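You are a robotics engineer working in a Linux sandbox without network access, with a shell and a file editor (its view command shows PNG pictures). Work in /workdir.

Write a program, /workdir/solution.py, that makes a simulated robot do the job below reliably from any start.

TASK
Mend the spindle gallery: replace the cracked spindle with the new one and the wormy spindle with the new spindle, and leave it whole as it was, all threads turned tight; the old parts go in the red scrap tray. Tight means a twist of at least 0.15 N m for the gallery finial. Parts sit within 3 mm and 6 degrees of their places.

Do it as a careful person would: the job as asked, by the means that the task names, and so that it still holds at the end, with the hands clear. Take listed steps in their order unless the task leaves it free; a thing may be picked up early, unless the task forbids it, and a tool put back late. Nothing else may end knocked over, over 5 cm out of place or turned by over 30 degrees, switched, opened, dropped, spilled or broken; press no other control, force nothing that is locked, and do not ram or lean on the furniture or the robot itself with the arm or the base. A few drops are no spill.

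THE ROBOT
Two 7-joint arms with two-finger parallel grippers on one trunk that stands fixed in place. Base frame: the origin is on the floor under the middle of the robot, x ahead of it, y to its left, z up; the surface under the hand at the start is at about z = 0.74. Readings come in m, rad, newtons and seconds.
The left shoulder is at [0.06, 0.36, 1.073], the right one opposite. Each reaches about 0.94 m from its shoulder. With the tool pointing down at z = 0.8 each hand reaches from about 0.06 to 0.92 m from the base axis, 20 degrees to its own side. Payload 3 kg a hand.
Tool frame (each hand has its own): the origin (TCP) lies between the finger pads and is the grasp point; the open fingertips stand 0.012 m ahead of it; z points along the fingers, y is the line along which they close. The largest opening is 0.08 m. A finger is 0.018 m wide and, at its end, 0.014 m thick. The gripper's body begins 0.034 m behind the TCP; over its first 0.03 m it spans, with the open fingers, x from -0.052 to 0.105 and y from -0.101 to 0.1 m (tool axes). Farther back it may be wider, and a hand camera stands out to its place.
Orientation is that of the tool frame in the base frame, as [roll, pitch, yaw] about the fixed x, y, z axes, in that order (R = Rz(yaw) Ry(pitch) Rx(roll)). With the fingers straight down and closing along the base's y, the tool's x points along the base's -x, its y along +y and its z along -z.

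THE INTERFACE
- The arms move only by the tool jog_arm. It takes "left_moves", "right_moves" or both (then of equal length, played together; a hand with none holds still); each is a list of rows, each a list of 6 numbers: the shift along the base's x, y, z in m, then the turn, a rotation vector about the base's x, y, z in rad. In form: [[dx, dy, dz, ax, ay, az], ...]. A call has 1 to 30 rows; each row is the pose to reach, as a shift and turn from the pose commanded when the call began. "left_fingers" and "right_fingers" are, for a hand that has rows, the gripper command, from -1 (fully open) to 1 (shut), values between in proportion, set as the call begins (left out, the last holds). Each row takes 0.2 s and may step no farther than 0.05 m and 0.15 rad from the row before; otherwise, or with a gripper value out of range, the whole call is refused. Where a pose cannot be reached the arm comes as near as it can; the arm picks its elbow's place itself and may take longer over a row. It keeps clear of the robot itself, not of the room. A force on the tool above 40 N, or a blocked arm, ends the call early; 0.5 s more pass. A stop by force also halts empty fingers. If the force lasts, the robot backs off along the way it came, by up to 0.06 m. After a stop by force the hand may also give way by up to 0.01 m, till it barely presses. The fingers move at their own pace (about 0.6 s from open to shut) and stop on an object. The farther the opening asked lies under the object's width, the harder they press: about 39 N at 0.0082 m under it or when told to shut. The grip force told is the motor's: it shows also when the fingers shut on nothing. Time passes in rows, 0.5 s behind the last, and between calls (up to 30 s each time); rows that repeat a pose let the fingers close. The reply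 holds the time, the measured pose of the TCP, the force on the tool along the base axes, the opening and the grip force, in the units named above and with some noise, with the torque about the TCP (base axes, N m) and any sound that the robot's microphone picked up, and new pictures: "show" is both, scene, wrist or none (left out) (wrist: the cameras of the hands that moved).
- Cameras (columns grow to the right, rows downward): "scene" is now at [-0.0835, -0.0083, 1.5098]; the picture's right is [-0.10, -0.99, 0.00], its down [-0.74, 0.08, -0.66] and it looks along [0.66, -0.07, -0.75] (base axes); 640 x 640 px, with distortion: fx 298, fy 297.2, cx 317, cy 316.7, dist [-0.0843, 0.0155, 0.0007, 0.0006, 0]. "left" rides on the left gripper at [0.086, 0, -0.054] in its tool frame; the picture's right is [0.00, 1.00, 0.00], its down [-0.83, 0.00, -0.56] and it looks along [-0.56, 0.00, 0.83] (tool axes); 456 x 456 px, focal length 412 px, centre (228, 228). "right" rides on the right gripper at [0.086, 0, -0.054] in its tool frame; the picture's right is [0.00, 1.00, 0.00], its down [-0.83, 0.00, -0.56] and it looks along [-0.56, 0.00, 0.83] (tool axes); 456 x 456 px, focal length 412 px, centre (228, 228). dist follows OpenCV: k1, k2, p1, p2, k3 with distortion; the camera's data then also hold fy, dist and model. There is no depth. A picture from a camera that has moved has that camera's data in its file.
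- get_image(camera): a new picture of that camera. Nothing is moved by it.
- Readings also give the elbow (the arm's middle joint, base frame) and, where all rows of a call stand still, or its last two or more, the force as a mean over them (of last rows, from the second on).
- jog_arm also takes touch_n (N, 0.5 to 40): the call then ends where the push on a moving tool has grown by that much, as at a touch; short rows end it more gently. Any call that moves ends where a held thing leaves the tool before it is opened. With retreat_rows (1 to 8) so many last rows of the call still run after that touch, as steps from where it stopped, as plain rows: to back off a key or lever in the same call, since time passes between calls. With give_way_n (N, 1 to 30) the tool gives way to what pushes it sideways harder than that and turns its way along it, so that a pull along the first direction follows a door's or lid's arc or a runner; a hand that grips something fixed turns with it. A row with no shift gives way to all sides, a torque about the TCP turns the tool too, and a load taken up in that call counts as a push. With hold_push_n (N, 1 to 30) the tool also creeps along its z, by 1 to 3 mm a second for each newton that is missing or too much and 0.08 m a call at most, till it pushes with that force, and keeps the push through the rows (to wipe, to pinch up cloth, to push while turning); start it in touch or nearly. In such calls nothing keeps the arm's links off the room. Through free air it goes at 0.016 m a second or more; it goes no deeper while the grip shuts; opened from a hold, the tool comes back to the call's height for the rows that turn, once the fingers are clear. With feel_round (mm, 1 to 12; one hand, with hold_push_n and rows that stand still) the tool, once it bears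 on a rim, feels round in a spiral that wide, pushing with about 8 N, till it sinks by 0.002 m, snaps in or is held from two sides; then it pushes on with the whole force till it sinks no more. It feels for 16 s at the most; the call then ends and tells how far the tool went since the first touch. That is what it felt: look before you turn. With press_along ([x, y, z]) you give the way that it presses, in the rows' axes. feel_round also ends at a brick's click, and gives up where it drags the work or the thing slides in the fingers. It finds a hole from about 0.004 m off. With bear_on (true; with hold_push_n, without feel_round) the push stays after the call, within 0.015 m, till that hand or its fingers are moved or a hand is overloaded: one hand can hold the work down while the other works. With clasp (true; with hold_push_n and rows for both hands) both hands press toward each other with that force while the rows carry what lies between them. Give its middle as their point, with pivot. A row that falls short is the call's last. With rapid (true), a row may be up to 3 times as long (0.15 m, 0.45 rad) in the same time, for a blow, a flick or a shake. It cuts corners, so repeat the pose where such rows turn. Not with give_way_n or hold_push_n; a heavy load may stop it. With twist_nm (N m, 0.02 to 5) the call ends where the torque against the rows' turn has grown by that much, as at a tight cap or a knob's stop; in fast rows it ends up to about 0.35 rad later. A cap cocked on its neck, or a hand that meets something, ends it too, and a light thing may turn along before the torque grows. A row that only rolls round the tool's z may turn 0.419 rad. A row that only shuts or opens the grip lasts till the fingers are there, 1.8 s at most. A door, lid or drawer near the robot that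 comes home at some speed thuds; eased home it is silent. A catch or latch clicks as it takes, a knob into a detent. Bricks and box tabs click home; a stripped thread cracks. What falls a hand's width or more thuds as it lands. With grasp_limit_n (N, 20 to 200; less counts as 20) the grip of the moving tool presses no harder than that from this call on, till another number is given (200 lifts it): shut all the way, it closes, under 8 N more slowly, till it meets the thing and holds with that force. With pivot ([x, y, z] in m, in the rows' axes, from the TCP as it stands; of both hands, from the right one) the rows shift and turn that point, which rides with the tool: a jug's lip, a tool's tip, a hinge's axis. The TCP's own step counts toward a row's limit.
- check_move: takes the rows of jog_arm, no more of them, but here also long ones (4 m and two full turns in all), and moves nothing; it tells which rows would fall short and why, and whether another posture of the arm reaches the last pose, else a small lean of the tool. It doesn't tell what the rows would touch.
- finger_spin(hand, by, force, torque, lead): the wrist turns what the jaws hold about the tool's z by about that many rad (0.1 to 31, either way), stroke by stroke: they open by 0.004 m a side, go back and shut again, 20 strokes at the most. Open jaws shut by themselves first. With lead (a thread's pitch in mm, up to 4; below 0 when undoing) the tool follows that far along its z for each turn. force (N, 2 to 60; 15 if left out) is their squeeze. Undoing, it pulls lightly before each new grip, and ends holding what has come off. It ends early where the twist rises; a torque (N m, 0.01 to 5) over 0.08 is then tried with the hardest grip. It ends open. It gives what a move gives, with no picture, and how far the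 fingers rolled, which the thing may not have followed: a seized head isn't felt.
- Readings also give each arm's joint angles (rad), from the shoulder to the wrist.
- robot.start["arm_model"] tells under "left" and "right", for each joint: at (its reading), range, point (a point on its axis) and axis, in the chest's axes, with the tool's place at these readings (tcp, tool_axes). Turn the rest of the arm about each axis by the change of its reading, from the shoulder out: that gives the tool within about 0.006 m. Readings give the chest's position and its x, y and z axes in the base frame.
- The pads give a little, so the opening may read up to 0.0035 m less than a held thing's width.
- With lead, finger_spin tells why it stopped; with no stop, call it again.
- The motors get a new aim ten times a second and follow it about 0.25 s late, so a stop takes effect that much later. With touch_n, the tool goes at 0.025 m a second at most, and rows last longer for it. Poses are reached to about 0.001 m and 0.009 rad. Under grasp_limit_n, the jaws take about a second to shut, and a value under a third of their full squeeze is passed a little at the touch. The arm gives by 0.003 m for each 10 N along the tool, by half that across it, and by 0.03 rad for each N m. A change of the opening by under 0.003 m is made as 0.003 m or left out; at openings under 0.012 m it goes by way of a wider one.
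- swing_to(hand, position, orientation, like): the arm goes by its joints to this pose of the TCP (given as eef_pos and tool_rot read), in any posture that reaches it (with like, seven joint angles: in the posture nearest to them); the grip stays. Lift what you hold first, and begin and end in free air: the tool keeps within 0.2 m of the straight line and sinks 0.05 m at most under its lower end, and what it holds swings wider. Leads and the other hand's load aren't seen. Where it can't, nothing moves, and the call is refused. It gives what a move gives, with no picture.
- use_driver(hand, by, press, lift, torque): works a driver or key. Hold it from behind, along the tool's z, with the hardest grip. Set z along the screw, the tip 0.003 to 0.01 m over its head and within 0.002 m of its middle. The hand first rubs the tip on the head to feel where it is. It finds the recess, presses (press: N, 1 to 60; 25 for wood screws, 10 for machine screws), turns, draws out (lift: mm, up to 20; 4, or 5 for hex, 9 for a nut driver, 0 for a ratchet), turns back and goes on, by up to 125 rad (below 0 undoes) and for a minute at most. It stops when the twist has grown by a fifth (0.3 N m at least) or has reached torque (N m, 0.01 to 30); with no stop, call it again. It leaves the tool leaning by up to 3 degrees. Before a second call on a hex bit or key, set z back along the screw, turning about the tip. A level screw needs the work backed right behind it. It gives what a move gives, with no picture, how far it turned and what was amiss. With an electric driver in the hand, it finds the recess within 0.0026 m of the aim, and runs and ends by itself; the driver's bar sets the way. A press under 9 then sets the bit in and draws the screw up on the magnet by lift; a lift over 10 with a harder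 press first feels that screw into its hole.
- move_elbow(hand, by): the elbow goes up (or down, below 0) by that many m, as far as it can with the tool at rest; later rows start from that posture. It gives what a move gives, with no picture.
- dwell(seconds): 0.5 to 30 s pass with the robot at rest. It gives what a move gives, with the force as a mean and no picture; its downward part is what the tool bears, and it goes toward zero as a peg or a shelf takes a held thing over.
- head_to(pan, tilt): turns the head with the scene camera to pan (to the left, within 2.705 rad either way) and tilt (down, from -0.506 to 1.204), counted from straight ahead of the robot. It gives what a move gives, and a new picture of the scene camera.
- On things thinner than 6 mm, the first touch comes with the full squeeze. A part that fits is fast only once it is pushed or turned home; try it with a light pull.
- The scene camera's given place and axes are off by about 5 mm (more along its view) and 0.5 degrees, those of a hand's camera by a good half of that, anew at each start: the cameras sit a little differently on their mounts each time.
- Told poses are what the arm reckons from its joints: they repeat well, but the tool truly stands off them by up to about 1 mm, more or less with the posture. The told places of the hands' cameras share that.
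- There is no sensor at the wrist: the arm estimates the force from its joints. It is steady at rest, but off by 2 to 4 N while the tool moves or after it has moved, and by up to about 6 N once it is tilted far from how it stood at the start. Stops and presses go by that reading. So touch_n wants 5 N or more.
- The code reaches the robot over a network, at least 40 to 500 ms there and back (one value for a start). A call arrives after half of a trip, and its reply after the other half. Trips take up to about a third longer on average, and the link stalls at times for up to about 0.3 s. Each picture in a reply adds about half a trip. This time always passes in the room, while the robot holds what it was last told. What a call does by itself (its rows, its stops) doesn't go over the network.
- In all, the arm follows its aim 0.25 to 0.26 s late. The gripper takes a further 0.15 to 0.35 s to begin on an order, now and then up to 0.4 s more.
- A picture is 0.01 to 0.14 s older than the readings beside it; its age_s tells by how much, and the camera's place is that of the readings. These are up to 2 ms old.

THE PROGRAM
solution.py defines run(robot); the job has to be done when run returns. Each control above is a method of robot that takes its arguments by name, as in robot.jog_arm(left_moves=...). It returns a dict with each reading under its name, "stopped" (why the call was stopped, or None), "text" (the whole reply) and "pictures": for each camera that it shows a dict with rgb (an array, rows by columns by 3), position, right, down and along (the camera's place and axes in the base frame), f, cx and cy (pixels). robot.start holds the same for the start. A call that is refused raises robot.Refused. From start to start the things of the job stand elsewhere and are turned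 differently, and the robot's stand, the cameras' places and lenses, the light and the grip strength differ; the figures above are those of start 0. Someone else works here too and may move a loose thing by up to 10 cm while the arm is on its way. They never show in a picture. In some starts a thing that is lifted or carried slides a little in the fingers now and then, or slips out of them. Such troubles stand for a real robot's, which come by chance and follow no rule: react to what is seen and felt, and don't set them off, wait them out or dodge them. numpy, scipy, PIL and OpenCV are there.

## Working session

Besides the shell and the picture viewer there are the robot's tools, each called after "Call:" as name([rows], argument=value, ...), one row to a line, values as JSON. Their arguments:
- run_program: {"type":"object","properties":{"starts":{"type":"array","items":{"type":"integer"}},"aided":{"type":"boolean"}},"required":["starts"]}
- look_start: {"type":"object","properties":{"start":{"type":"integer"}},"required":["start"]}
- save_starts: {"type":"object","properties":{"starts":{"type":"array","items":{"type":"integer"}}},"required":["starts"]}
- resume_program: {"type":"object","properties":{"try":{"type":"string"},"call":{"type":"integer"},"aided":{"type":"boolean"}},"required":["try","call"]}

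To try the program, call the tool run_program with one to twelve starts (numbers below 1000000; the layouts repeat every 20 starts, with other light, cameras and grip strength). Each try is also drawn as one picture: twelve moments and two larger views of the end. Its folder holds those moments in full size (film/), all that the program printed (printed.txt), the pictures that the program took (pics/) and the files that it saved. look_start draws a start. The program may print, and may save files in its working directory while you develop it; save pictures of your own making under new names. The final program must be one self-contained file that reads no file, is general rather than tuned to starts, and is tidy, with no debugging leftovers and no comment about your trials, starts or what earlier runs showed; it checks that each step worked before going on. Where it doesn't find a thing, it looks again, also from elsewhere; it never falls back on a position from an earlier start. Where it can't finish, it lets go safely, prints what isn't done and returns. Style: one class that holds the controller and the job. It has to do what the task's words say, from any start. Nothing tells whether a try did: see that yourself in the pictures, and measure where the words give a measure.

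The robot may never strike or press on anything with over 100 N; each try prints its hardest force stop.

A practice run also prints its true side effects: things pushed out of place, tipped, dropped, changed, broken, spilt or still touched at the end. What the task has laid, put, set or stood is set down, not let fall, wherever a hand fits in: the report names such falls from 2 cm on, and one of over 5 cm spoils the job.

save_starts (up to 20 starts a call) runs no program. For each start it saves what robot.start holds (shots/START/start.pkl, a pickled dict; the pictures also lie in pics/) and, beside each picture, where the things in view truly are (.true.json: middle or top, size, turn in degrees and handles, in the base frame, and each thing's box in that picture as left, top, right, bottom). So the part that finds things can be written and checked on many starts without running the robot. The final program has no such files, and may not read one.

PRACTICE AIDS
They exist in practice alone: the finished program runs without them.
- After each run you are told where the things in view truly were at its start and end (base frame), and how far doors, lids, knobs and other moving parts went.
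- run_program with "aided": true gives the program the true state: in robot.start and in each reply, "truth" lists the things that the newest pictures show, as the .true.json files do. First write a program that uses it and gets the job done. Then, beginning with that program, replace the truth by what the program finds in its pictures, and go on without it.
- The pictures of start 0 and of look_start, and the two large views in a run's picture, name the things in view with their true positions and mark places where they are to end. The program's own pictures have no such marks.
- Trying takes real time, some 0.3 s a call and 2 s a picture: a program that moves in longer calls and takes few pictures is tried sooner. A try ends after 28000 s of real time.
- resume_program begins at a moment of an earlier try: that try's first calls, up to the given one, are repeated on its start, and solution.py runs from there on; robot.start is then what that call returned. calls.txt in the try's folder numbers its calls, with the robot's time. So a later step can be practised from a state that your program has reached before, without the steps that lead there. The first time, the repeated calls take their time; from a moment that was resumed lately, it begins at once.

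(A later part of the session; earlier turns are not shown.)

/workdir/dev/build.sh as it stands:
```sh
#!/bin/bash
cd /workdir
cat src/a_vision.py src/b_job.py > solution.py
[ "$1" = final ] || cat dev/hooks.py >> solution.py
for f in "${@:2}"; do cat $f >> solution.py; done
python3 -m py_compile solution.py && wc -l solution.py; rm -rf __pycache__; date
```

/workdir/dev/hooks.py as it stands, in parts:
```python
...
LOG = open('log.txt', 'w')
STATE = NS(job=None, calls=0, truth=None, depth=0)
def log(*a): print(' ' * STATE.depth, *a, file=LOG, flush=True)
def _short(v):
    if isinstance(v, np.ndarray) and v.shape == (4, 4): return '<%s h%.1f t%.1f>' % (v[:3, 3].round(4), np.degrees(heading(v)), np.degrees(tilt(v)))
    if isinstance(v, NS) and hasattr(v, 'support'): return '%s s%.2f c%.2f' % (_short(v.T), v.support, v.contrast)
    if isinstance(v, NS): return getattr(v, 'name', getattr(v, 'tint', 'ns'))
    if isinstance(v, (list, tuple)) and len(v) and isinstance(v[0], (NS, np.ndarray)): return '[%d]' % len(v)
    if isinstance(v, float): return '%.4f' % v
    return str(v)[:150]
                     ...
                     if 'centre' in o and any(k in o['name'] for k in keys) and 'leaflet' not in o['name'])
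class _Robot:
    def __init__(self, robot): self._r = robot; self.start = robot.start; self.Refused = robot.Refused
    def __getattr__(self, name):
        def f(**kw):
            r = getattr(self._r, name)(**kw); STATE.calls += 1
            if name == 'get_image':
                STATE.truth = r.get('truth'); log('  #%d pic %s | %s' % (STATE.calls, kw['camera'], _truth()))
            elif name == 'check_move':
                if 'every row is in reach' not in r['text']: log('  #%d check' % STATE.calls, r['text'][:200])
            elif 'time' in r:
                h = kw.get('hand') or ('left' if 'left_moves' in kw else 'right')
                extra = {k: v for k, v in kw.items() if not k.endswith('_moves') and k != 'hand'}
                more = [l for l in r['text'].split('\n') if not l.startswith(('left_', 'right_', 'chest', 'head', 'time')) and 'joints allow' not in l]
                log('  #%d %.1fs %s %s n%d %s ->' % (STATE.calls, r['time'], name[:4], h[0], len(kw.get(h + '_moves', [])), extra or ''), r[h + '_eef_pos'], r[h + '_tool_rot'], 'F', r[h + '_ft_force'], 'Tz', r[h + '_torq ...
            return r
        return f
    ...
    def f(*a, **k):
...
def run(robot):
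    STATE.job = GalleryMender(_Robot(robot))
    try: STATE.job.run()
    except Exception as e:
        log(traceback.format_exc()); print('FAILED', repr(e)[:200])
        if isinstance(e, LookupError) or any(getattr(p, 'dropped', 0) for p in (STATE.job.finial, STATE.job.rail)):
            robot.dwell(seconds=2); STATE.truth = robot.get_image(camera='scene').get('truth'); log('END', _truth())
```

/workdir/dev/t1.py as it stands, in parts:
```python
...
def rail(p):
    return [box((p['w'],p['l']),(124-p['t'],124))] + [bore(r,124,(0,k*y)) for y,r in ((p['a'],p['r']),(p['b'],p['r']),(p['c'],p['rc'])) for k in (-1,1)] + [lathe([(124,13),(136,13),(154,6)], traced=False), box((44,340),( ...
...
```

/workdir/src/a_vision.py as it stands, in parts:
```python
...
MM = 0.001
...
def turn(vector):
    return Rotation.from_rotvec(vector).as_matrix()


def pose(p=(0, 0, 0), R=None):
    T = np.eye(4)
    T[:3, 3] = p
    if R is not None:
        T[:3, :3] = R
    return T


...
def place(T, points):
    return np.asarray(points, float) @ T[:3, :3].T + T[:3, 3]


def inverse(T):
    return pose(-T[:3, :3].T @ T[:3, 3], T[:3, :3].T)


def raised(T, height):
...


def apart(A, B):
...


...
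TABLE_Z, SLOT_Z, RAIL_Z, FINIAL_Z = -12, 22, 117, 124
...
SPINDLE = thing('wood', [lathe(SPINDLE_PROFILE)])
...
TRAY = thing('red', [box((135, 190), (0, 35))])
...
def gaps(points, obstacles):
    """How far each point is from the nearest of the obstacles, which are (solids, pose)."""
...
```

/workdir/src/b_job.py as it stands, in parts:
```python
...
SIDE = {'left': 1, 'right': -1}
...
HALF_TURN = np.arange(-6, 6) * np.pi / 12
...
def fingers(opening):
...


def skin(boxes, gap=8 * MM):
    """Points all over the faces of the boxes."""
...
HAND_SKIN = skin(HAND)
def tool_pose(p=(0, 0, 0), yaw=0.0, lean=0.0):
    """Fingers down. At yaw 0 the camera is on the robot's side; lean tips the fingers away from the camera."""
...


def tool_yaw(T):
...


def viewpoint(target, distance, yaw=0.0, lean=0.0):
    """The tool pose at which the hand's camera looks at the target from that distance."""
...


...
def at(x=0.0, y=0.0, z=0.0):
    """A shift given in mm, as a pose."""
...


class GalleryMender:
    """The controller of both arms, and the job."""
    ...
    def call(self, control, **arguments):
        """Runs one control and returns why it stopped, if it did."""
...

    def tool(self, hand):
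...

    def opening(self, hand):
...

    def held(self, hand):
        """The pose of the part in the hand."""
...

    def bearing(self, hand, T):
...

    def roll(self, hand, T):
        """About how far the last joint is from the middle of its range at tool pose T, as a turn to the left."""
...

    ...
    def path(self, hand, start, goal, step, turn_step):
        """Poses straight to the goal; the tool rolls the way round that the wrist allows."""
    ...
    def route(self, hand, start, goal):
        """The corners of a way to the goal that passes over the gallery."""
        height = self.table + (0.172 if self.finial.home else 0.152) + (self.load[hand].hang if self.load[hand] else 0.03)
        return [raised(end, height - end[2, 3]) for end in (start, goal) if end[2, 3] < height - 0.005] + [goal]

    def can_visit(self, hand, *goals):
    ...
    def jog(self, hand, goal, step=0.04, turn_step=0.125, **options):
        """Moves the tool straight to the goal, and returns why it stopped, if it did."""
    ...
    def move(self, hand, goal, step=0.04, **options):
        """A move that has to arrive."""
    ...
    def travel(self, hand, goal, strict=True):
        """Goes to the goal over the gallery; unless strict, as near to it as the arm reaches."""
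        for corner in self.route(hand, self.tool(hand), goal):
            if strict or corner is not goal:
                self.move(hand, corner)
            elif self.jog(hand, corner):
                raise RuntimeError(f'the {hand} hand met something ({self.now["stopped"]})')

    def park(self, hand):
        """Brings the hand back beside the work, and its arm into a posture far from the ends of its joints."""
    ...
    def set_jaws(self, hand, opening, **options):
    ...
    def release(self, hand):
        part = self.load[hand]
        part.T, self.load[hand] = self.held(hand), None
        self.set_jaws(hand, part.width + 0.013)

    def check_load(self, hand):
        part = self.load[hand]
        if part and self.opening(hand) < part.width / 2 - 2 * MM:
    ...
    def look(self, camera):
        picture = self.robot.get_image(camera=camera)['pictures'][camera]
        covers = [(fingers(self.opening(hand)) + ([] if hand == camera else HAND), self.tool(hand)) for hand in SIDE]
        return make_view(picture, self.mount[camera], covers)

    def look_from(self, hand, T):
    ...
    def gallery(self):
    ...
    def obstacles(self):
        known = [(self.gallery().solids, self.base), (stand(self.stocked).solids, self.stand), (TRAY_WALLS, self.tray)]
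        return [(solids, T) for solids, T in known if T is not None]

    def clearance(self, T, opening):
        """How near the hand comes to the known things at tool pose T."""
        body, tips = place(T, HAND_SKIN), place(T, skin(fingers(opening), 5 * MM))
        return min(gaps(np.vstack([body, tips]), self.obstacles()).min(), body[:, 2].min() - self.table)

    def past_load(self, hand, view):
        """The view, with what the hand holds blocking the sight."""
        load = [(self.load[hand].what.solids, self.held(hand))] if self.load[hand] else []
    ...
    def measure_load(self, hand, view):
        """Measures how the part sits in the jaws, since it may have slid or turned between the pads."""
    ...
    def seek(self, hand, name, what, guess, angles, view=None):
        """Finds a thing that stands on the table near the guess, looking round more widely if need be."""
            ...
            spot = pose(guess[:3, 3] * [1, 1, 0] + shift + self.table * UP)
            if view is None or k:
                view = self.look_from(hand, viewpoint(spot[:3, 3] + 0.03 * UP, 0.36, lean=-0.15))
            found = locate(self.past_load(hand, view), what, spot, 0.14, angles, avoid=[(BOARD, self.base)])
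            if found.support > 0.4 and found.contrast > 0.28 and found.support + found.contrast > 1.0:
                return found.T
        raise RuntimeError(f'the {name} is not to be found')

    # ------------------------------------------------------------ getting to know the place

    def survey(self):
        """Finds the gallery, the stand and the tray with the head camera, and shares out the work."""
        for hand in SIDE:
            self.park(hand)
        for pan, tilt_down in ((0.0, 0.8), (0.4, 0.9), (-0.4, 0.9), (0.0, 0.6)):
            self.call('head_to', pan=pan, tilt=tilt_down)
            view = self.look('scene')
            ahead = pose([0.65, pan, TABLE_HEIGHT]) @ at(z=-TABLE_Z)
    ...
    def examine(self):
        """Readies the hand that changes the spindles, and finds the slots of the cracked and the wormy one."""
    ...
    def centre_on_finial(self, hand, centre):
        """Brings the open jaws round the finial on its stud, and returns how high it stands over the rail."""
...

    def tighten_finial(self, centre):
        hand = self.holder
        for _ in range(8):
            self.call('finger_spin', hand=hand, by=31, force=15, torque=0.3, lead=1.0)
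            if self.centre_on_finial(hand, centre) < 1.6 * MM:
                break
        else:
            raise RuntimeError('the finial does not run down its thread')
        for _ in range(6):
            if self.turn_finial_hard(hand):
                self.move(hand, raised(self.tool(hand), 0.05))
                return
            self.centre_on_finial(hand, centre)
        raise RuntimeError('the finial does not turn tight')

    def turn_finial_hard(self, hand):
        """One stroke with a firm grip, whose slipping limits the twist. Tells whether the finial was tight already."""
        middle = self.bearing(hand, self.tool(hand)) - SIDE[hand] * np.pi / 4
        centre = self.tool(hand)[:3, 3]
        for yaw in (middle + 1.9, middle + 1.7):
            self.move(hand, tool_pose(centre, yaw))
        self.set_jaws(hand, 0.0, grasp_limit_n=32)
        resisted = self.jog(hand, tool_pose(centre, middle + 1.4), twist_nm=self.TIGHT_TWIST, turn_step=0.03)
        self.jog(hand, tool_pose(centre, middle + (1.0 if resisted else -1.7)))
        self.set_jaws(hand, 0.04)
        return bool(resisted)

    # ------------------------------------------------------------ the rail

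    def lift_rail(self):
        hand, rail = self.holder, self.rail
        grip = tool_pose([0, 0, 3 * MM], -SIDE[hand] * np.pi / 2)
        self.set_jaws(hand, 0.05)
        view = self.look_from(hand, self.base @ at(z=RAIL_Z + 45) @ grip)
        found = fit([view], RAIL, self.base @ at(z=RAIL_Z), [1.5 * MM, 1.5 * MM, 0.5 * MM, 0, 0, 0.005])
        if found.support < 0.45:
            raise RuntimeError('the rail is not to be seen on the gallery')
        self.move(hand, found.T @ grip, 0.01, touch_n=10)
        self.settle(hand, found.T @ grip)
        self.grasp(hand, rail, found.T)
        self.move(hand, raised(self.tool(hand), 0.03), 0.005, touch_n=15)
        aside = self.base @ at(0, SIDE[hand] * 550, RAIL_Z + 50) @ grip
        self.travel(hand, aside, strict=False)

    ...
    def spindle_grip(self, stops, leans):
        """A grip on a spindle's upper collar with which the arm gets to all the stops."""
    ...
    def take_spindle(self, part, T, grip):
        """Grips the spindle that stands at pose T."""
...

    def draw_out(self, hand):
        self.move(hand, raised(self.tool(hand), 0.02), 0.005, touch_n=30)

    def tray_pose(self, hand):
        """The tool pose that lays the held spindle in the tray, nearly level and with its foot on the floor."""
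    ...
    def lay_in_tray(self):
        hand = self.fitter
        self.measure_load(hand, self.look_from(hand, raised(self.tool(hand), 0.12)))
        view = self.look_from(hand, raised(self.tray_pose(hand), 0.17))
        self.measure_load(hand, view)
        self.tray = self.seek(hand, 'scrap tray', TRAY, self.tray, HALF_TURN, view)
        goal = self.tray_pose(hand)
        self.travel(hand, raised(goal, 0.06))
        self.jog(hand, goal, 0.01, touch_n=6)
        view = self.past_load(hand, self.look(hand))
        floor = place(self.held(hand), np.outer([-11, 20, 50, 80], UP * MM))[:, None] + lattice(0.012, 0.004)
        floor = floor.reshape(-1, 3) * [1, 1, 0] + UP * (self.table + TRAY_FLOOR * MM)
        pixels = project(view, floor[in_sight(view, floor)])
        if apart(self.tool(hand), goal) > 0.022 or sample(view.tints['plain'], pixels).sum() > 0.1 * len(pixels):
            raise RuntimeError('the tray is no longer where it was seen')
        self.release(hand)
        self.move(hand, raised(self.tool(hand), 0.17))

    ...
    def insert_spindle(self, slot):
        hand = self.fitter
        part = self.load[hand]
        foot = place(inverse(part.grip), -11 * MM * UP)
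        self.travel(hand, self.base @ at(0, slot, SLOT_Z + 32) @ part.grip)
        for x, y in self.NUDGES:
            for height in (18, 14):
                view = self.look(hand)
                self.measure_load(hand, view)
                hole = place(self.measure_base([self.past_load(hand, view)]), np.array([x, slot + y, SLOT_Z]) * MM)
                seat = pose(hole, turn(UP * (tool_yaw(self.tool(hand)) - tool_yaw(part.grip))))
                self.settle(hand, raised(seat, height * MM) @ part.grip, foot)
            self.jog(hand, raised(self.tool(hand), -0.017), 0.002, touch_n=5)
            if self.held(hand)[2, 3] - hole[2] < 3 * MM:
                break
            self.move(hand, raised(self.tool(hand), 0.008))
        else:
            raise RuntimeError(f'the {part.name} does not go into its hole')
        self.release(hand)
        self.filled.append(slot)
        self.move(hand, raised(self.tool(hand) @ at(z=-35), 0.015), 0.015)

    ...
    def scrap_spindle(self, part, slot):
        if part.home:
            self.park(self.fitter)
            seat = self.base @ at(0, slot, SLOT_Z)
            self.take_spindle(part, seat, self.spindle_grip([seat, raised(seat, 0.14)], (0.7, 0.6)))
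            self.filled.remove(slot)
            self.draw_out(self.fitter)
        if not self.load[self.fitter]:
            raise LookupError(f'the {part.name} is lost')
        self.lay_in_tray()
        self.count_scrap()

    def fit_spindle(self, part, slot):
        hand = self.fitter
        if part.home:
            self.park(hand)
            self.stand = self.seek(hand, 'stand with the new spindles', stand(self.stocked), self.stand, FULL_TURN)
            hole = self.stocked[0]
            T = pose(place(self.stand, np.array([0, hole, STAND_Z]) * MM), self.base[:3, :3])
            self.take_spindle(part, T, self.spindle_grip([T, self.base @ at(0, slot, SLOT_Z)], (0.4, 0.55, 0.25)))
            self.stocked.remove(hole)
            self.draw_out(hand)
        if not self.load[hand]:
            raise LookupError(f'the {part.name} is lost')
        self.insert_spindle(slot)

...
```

View /tmp/m.png

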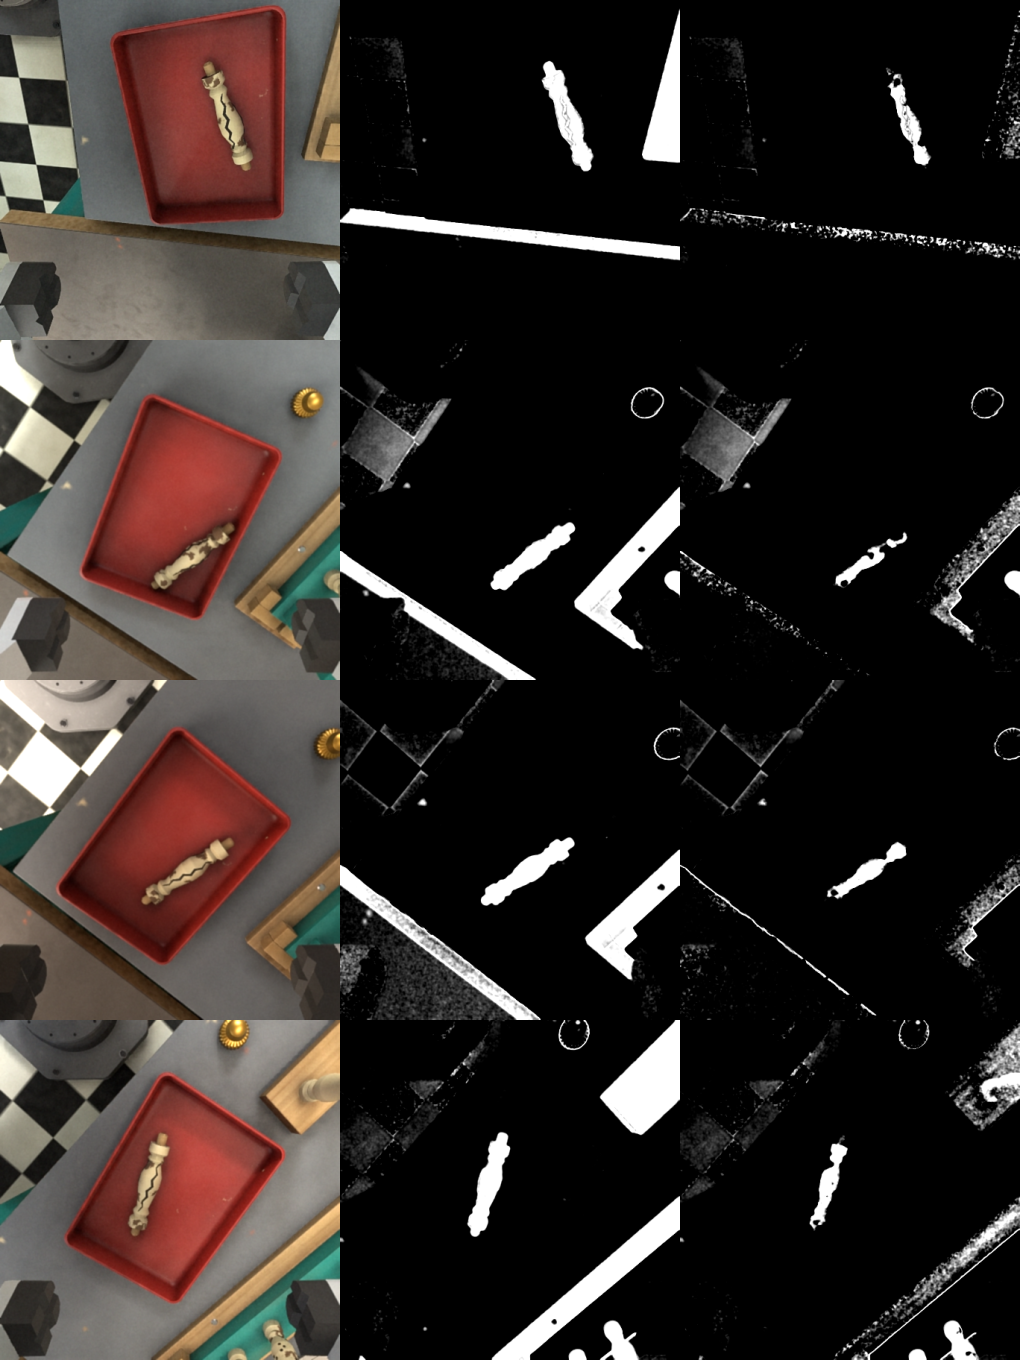

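```bash
cd /workdir && cp src/b_job.py dev/b_job_v17.py && python3 - <<'E'
s=open('src/b_job.py').read()
def rep(a,b,n=1):
    global s
    assert s.count(a)==n,(a,s.count(a))
    s=s.replace(a,b)
# low routes
rep('''        """The corners of a way to the goal that passes over the gallery."""
        height = self.table + (0.172 if self.finial.home else 0.152) + (self.load[hand].hang if self.load[hand] else 0.03)
        return [raised(end, height - end[2, 3]) for end in (start, goal) if end[2, 3] < height - 0.005] + [goal]
''','''        """The corners of a way to the goal: over the gallery, or with a load no higher than need be."""
        part = self.load[hand]
        top = self.table + (0.172 if self.finial.home else 0.152) + (part.hang if part else 0.03)
        for height in [*np.arange(min(start[2, 3], goal[2, 3]) if part else top, top, 0.02), top]:
            ends = [raised(end, height - end[2, 3]) if end[2, 3] < height - 0.005 else end for end in (start, goal)]
            if height == top or all(self.clearance(T, part.width, part) > 0.008
                                    for T in self.path(hand, *ends, 0.015, 0.1)):
                return [end for end in ends if end is not start and end is not goal] + [goal]
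''')
rep('''        """Goes to the goal over the gallery; unless strict, as near to it as the arm reaches."""
        for corner in self.route(hand, self.tool(hand), goal):
            if strict or corner is not goal:
                self.move(hand, corner)
            elif self.jog(hand, corner):
''','''        """Goes to the goal round the known things; unless strict, as near to it as the arm reaches."""
        step = 0.02 if self.load[hand] else 0.04
        for corner in self.route(hand, self.tool(hand), goal):
            if strict:
                self.move(hand, corner, step)
            elif self.jog(hand, corner, step):
''')
rep('''        part = self.load[hand]
        if part and self.opening(hand) < part.width / 2 - 2 * MM:
            part.T, self.load[hand] = self.held(hand), None
            part.dropped = True
''','''        part = self.load[hand]
        if part and 'left the tool' in (self.now['stopped'] or ''):
            self.set_jaws(hand, 0.0)
        if part and self.opening(hand) < part.width / 2 - 2 * MM:
            part.T, self.load[hand] = self.held(hand), None
''')
rep('''        return [(solids, T) for solids, T in known if T is not None]

    def clearance(self, T, opening):
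        """How near the hand comes to the known things at tool pose T."""
        body, tips = place(T, HAND_SKIN), place(T, skin(fingers(opening), 5 * MM))
        return min(gaps(np.vstack([body, tips]), self.obstacles()).min(), body[:, 2].min() - self.table)
''','''        return [(solids, T) for solids, T in known if T is not None]

    def clearance(self, T, opening, load=None):
        """How near the hand, and its load if given, come to the known things at tool pose T."""
        body, tips = place(T, HAND_SKIN), place(T, skin(fingers(opening), 5 * MM))
        if load:
            body = np.vstack([body, place(T @ inverse(load.grip), skin(load.what.solids))])
        return min(gaps(np.vstack([body, tips]), self.obstacles()).min(), body[:, 2].min() - self.table)
''')
# tightening
a=s.index("    def tighten_finial"); b=s.index("    # ------------------------------------------------------------ the rail")
s=s[:a]+'''    def tighten_finial(self, centre):
        hand, was_down = self.holder, False
        for _ in range(9):
            stopped = self.call('finger_spin', hand=hand, by=31, force=15, torque=0.3, lead=1.0)
            down = self.centre_on_finial(hand, centre) < 2.2 * MM
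            if down and (stopped or was_down) and self.turn_finial_hard(hand):
                self.move(hand, raised(self.tool(hand), 0.05))
                return
            was_down = down
        raise RuntimeError('the finial does not turn tight')

    def turn_finial_hard(self, hand):
        """A short stroke with a firm grip, whose slipping limits the twist. Tells whether the finial resisted it."""
        middle = self.bearing(hand, self.tool(hand)) - SIDE[hand] * np.pi / 4
        centre, yaw = self.tool(hand)[:3, 3], middle + np.clip(self.roll(hand, self.tool(hand)), -1.0, 1.5)
        for lead in (0.4, 0.2):
            self.move(hand, tool_pose(centre, yaw + lead))
        self.set_jaws(hand, 0.0, grasp_limit_n=32)
        resisted = self.jog(hand, tool_pose(centre, yaw - 0.2), twist_nm=self.TIGHT_TWIST, turn_step=0.03)
        self.jog(hand, tool_pose(centre, tool_yaw(self.tool(hand)) - 0.45))
        self.set_jaws(hand, 0.04)
        return bool(resisted)

'''+s[b:]
rep("SIDE[hand] * 550, RAIL_Z + 50)","SIDE[hand] * 550, RAIL_Z + 35)")
rep('''        self.measure_load(hand, self.look_from(hand, raised(self.tool(hand), 0.12)))
        view = self.look_from(hand, raised(self.tray_pose(hand), 0.17))
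        self.measure_load(hand, view)
        self.tray = self.seek(hand, 'scrap tray', TRAY, self.tray, HALF_TURN, view)
        goal = self.tray_pose(hand)
        self.travel(hand, raised(goal, 0.06))
''','''        self.measure_load(hand, self.look(hand))
        goal = self.tray_pose(hand)
        self.travel(hand, raised(goal, 0.05))
''')
rep('''        self.travel(hand, self.base @ at(0, slot, SLOT_Z + 32) @ part.grip)
''','''        for T in (self.porch(slot), self.base @ at(0, slot, SLOT_Z + 26)):
            self.travel(hand, T @ part.grip)
''')
rep('''    def draw_out(self, hand):
''','''    def porch(self, slot):
        """Where a spindle is carried in front of its slot, clear of the gallery."""
        return self.base @ at(-100, 0.7 * slot, SLOT_Z + 26)

    def draw_out(self, hand):
''')
rep('''        if part.home:
            self.park(self.fitter)
            seat = self.base @ at(0, slot, SLOT_Z)
            self.take_spindle(part, seat, self.spindle_grip([seat, raised(seat, 0.14)], (0.7, 0.6)))
            self.filled.remove(slot)
            self.draw_out(self.fitter)
''','''        self.tray = self.seek(self.fitter, 'scrap tray', TRAY, self.tray, HALF_TURN)
        if part.home:
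            self.park(self.fitter)
            seat = self.base @ at(0, slot, SLOT_Z)
            self.take_spindle(part, seat, self.spindle_grip([seat, self.porch(slot)], (0.7, 0.6)))
            self.filled.remove(slot)
            self.draw_out(self.fitter)
            self.travel(self.fitter, self.porch(slot) @ part.grip)
''')
rep('''            hole = self.stocked[0]
''','''            hole = min(self.stocked, key=lambda y: apart(self.stand @ at(0, y), self.porch(slot)))
''')
rep('''    # ------------------------------------------------------------ getting to know the place
''','''    def look_round(self, hand, spot):
        """Views of a spot on the table from several sides."""
        self.set_jaws(hand, 0.08)
        return [self.look_from(hand, viewpoint(spot, 0.4, yaw * SIDE[hand], lean))
                for yaw, lean in ((0.0, 0.1), (1.3, 0.0), (0.0, -0.45), (-1.5, 0.0))]

    # ------------------------------------------------------------ getting to know the place
''')
open('src/b_job.py','w').write(s)
h=open('dev/hooks.py').read()
h=h.replace('''        def f(**kw):
            r = getattr(self._r, name)(**kw); STATE.calls += 1
''','''        def f(**kw):
            r = _drop(self._r, kw) if name == 'jog_arm' and STATE.drop else None
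            if r is None: r = getattr(self._r, name)(**kw); STATE.calls += 1
            if name == 'get_image': STATE.pics.append(r['pictures'][kw['camera']])
''').replace("STATE = NS(job=None, calls=0, truth=None, depth=0)","STATE = NS(job=None, calls=0, truth=None, depth=0, drop=None, pics=[])")
h=h.replace("class _Robot:",'''def _drop(robot, kw):
    """practice only: lets the held part go once it has been carried STATE.drop[name] metres"""
    hand = 'left' if 'left_moves' in kw else 'right'
    part = STATE.job.load[hand]
    if not part or hand + '_fingers' in kw: return None
    left = STATE.drop(part)
    if left is None: return None
    rows = np.array(kw[hand + '_moves']); way = np.cumsum(np.linalg.norm(np.diff(np.vstack([np.zeros(6), rows])[:, :3], axis=0), axis=1))
    if way[-1] < left[0]: left[0] -= way[-1]; return None
    k = int(np.searchsorted(way, left[0])); left[0] = np.inf
    job = STATE.job; start = job.tool(hand)
    poses = [pose(start[:3, 3] + r[:3], turn(r[3:]) @ start[:3, :3]) for r in rows]
    k = max(0, k - 1)
    if k: job.now = robot.jog_arm(**job.rows(hand, poses[:k])); STATE.calls += 1
    log('DROP', part.name, _short(job.held(hand)))
    job.now = robot.jog_arm(**job.rows(hand, poses[k:k + 4]), **{hand + '_fingers': float(1 - (part.width + 0.012) / 0.04)}); STATE.calls += 2
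    r = robot.dwell(seconds=1.5); r['stopped'] = 'the held thing left the tool'
    return r
class _Robot:''')
h=h.replace("'hang'}","'hang', 'porch'}")
open('dev/hooks.py','w').write(h)
E
cat > dev/x_drops.py <<'E'

def run(robot):
    job = STATE.job = GalleryMender(_Robot(robot))
    rng = np.random.default_rng(int(np.asarray(robot.start['pictures']['scene']['rgb']).sum()))
    plan = {}
    STATE.drop = lambda part: plan.get(part.name)
    samples = []
    def attempt(hand, part, reach, *steps):
        plan.clear(); plan[part.name] = [rng.uniform(0.03, reach)]
        try:
            for step in steps: step()
            log('NODROP', part.name); return
        except RuntimeError as e:
            if 'slipped' not in str(e): print('other', e); log(traceback.format_exc()); raise
        job.jog(hand, raised(job.tool(hand), 0.03), 0.01, touch_n=20)
        STATE.pics.clear()
        views = job.look_round(hand, np.r_[part.T[:2, 3], job.table + 0.02])
        pics = list(STATE.pics)
        job.park(hand)
        truth = robot.get_image(camera='scene').get('truth'); STATE.calls += 1
        samples.append(dict(name=part.name, hand=hand, T=part.T, pics=pics, covers=[v.covers for v in views], mount=job.mount[hand], base=job.base, stand=job.stand, tray=job.tray,
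                            filled=list(job.filled), stocked=list(job.stocked), rail_home=job.rail.home, finial_home=job.finial.home, truth=truth, truth_hand=STATE.truth, shoulder=job.shoulder, table=job.table))
        pickle.dump(samples, open('samples.pkl', 'wb'))
    try:
        job.survey(); cracked, wormy = job.examine()
        attempt(job.holder, job.finial, 0.28, job.unscrew_finial, job.set_finial_down)
        attempt(job.holder, job.rail, 0.4, job.lift_rail)
        for name, slot in (('cracked', cracked), ('wormy', wormy)):
            old, new = (NS(name=kind + ' spindle', what=SPINDLE, width=19 * MM, T=None, home=True) for kind in (name, 'new'))
            attempt(job.fitter, old, 0.25, lambda: job.scrap_spindle(old, slot))
            attempt(job.fitter, new, 0.2, lambda: job.fit_spindle(new, slot))
    except Exception as e:
        log(traceback.format_exc()); print('FAILED', repr(e)[:200])
E
python3 - <<'E'
s=open('/workdir/dev/x_drops.py').read()
# the rail is dropped last so that it does not block the slots
s=s.replace("        attempt(job.holder, job.rail, 0.4, job.lift_rail)\n","        plan.clear(); job.lift_rail()\n")
s=s.replace("    except Exception as e:\n        log(traceback.format_exc()); print('FAILED'","        plan.clear(); job.park(job.fitter)\n        job.travel(job.holder, job.base @ at(0, 0, RAIL_Z + 35) @ job.rail.grip)\n        attempt(job.holder, job.rail, 0.4, lambda: job.travel(job.holder, job.base @ at(0, -550, RAIL_Z + 35) @ job.rail.grip, strict=False))\n    except Exception as e:\n        log(traceback.format_exc()); print('FAILED'")
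open('/workdir/dev/x_drops.py','w').write(s)
E
dev/build.sh dev dev/x_drops.py
```

```text
1282 solution.py
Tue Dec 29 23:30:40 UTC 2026
```

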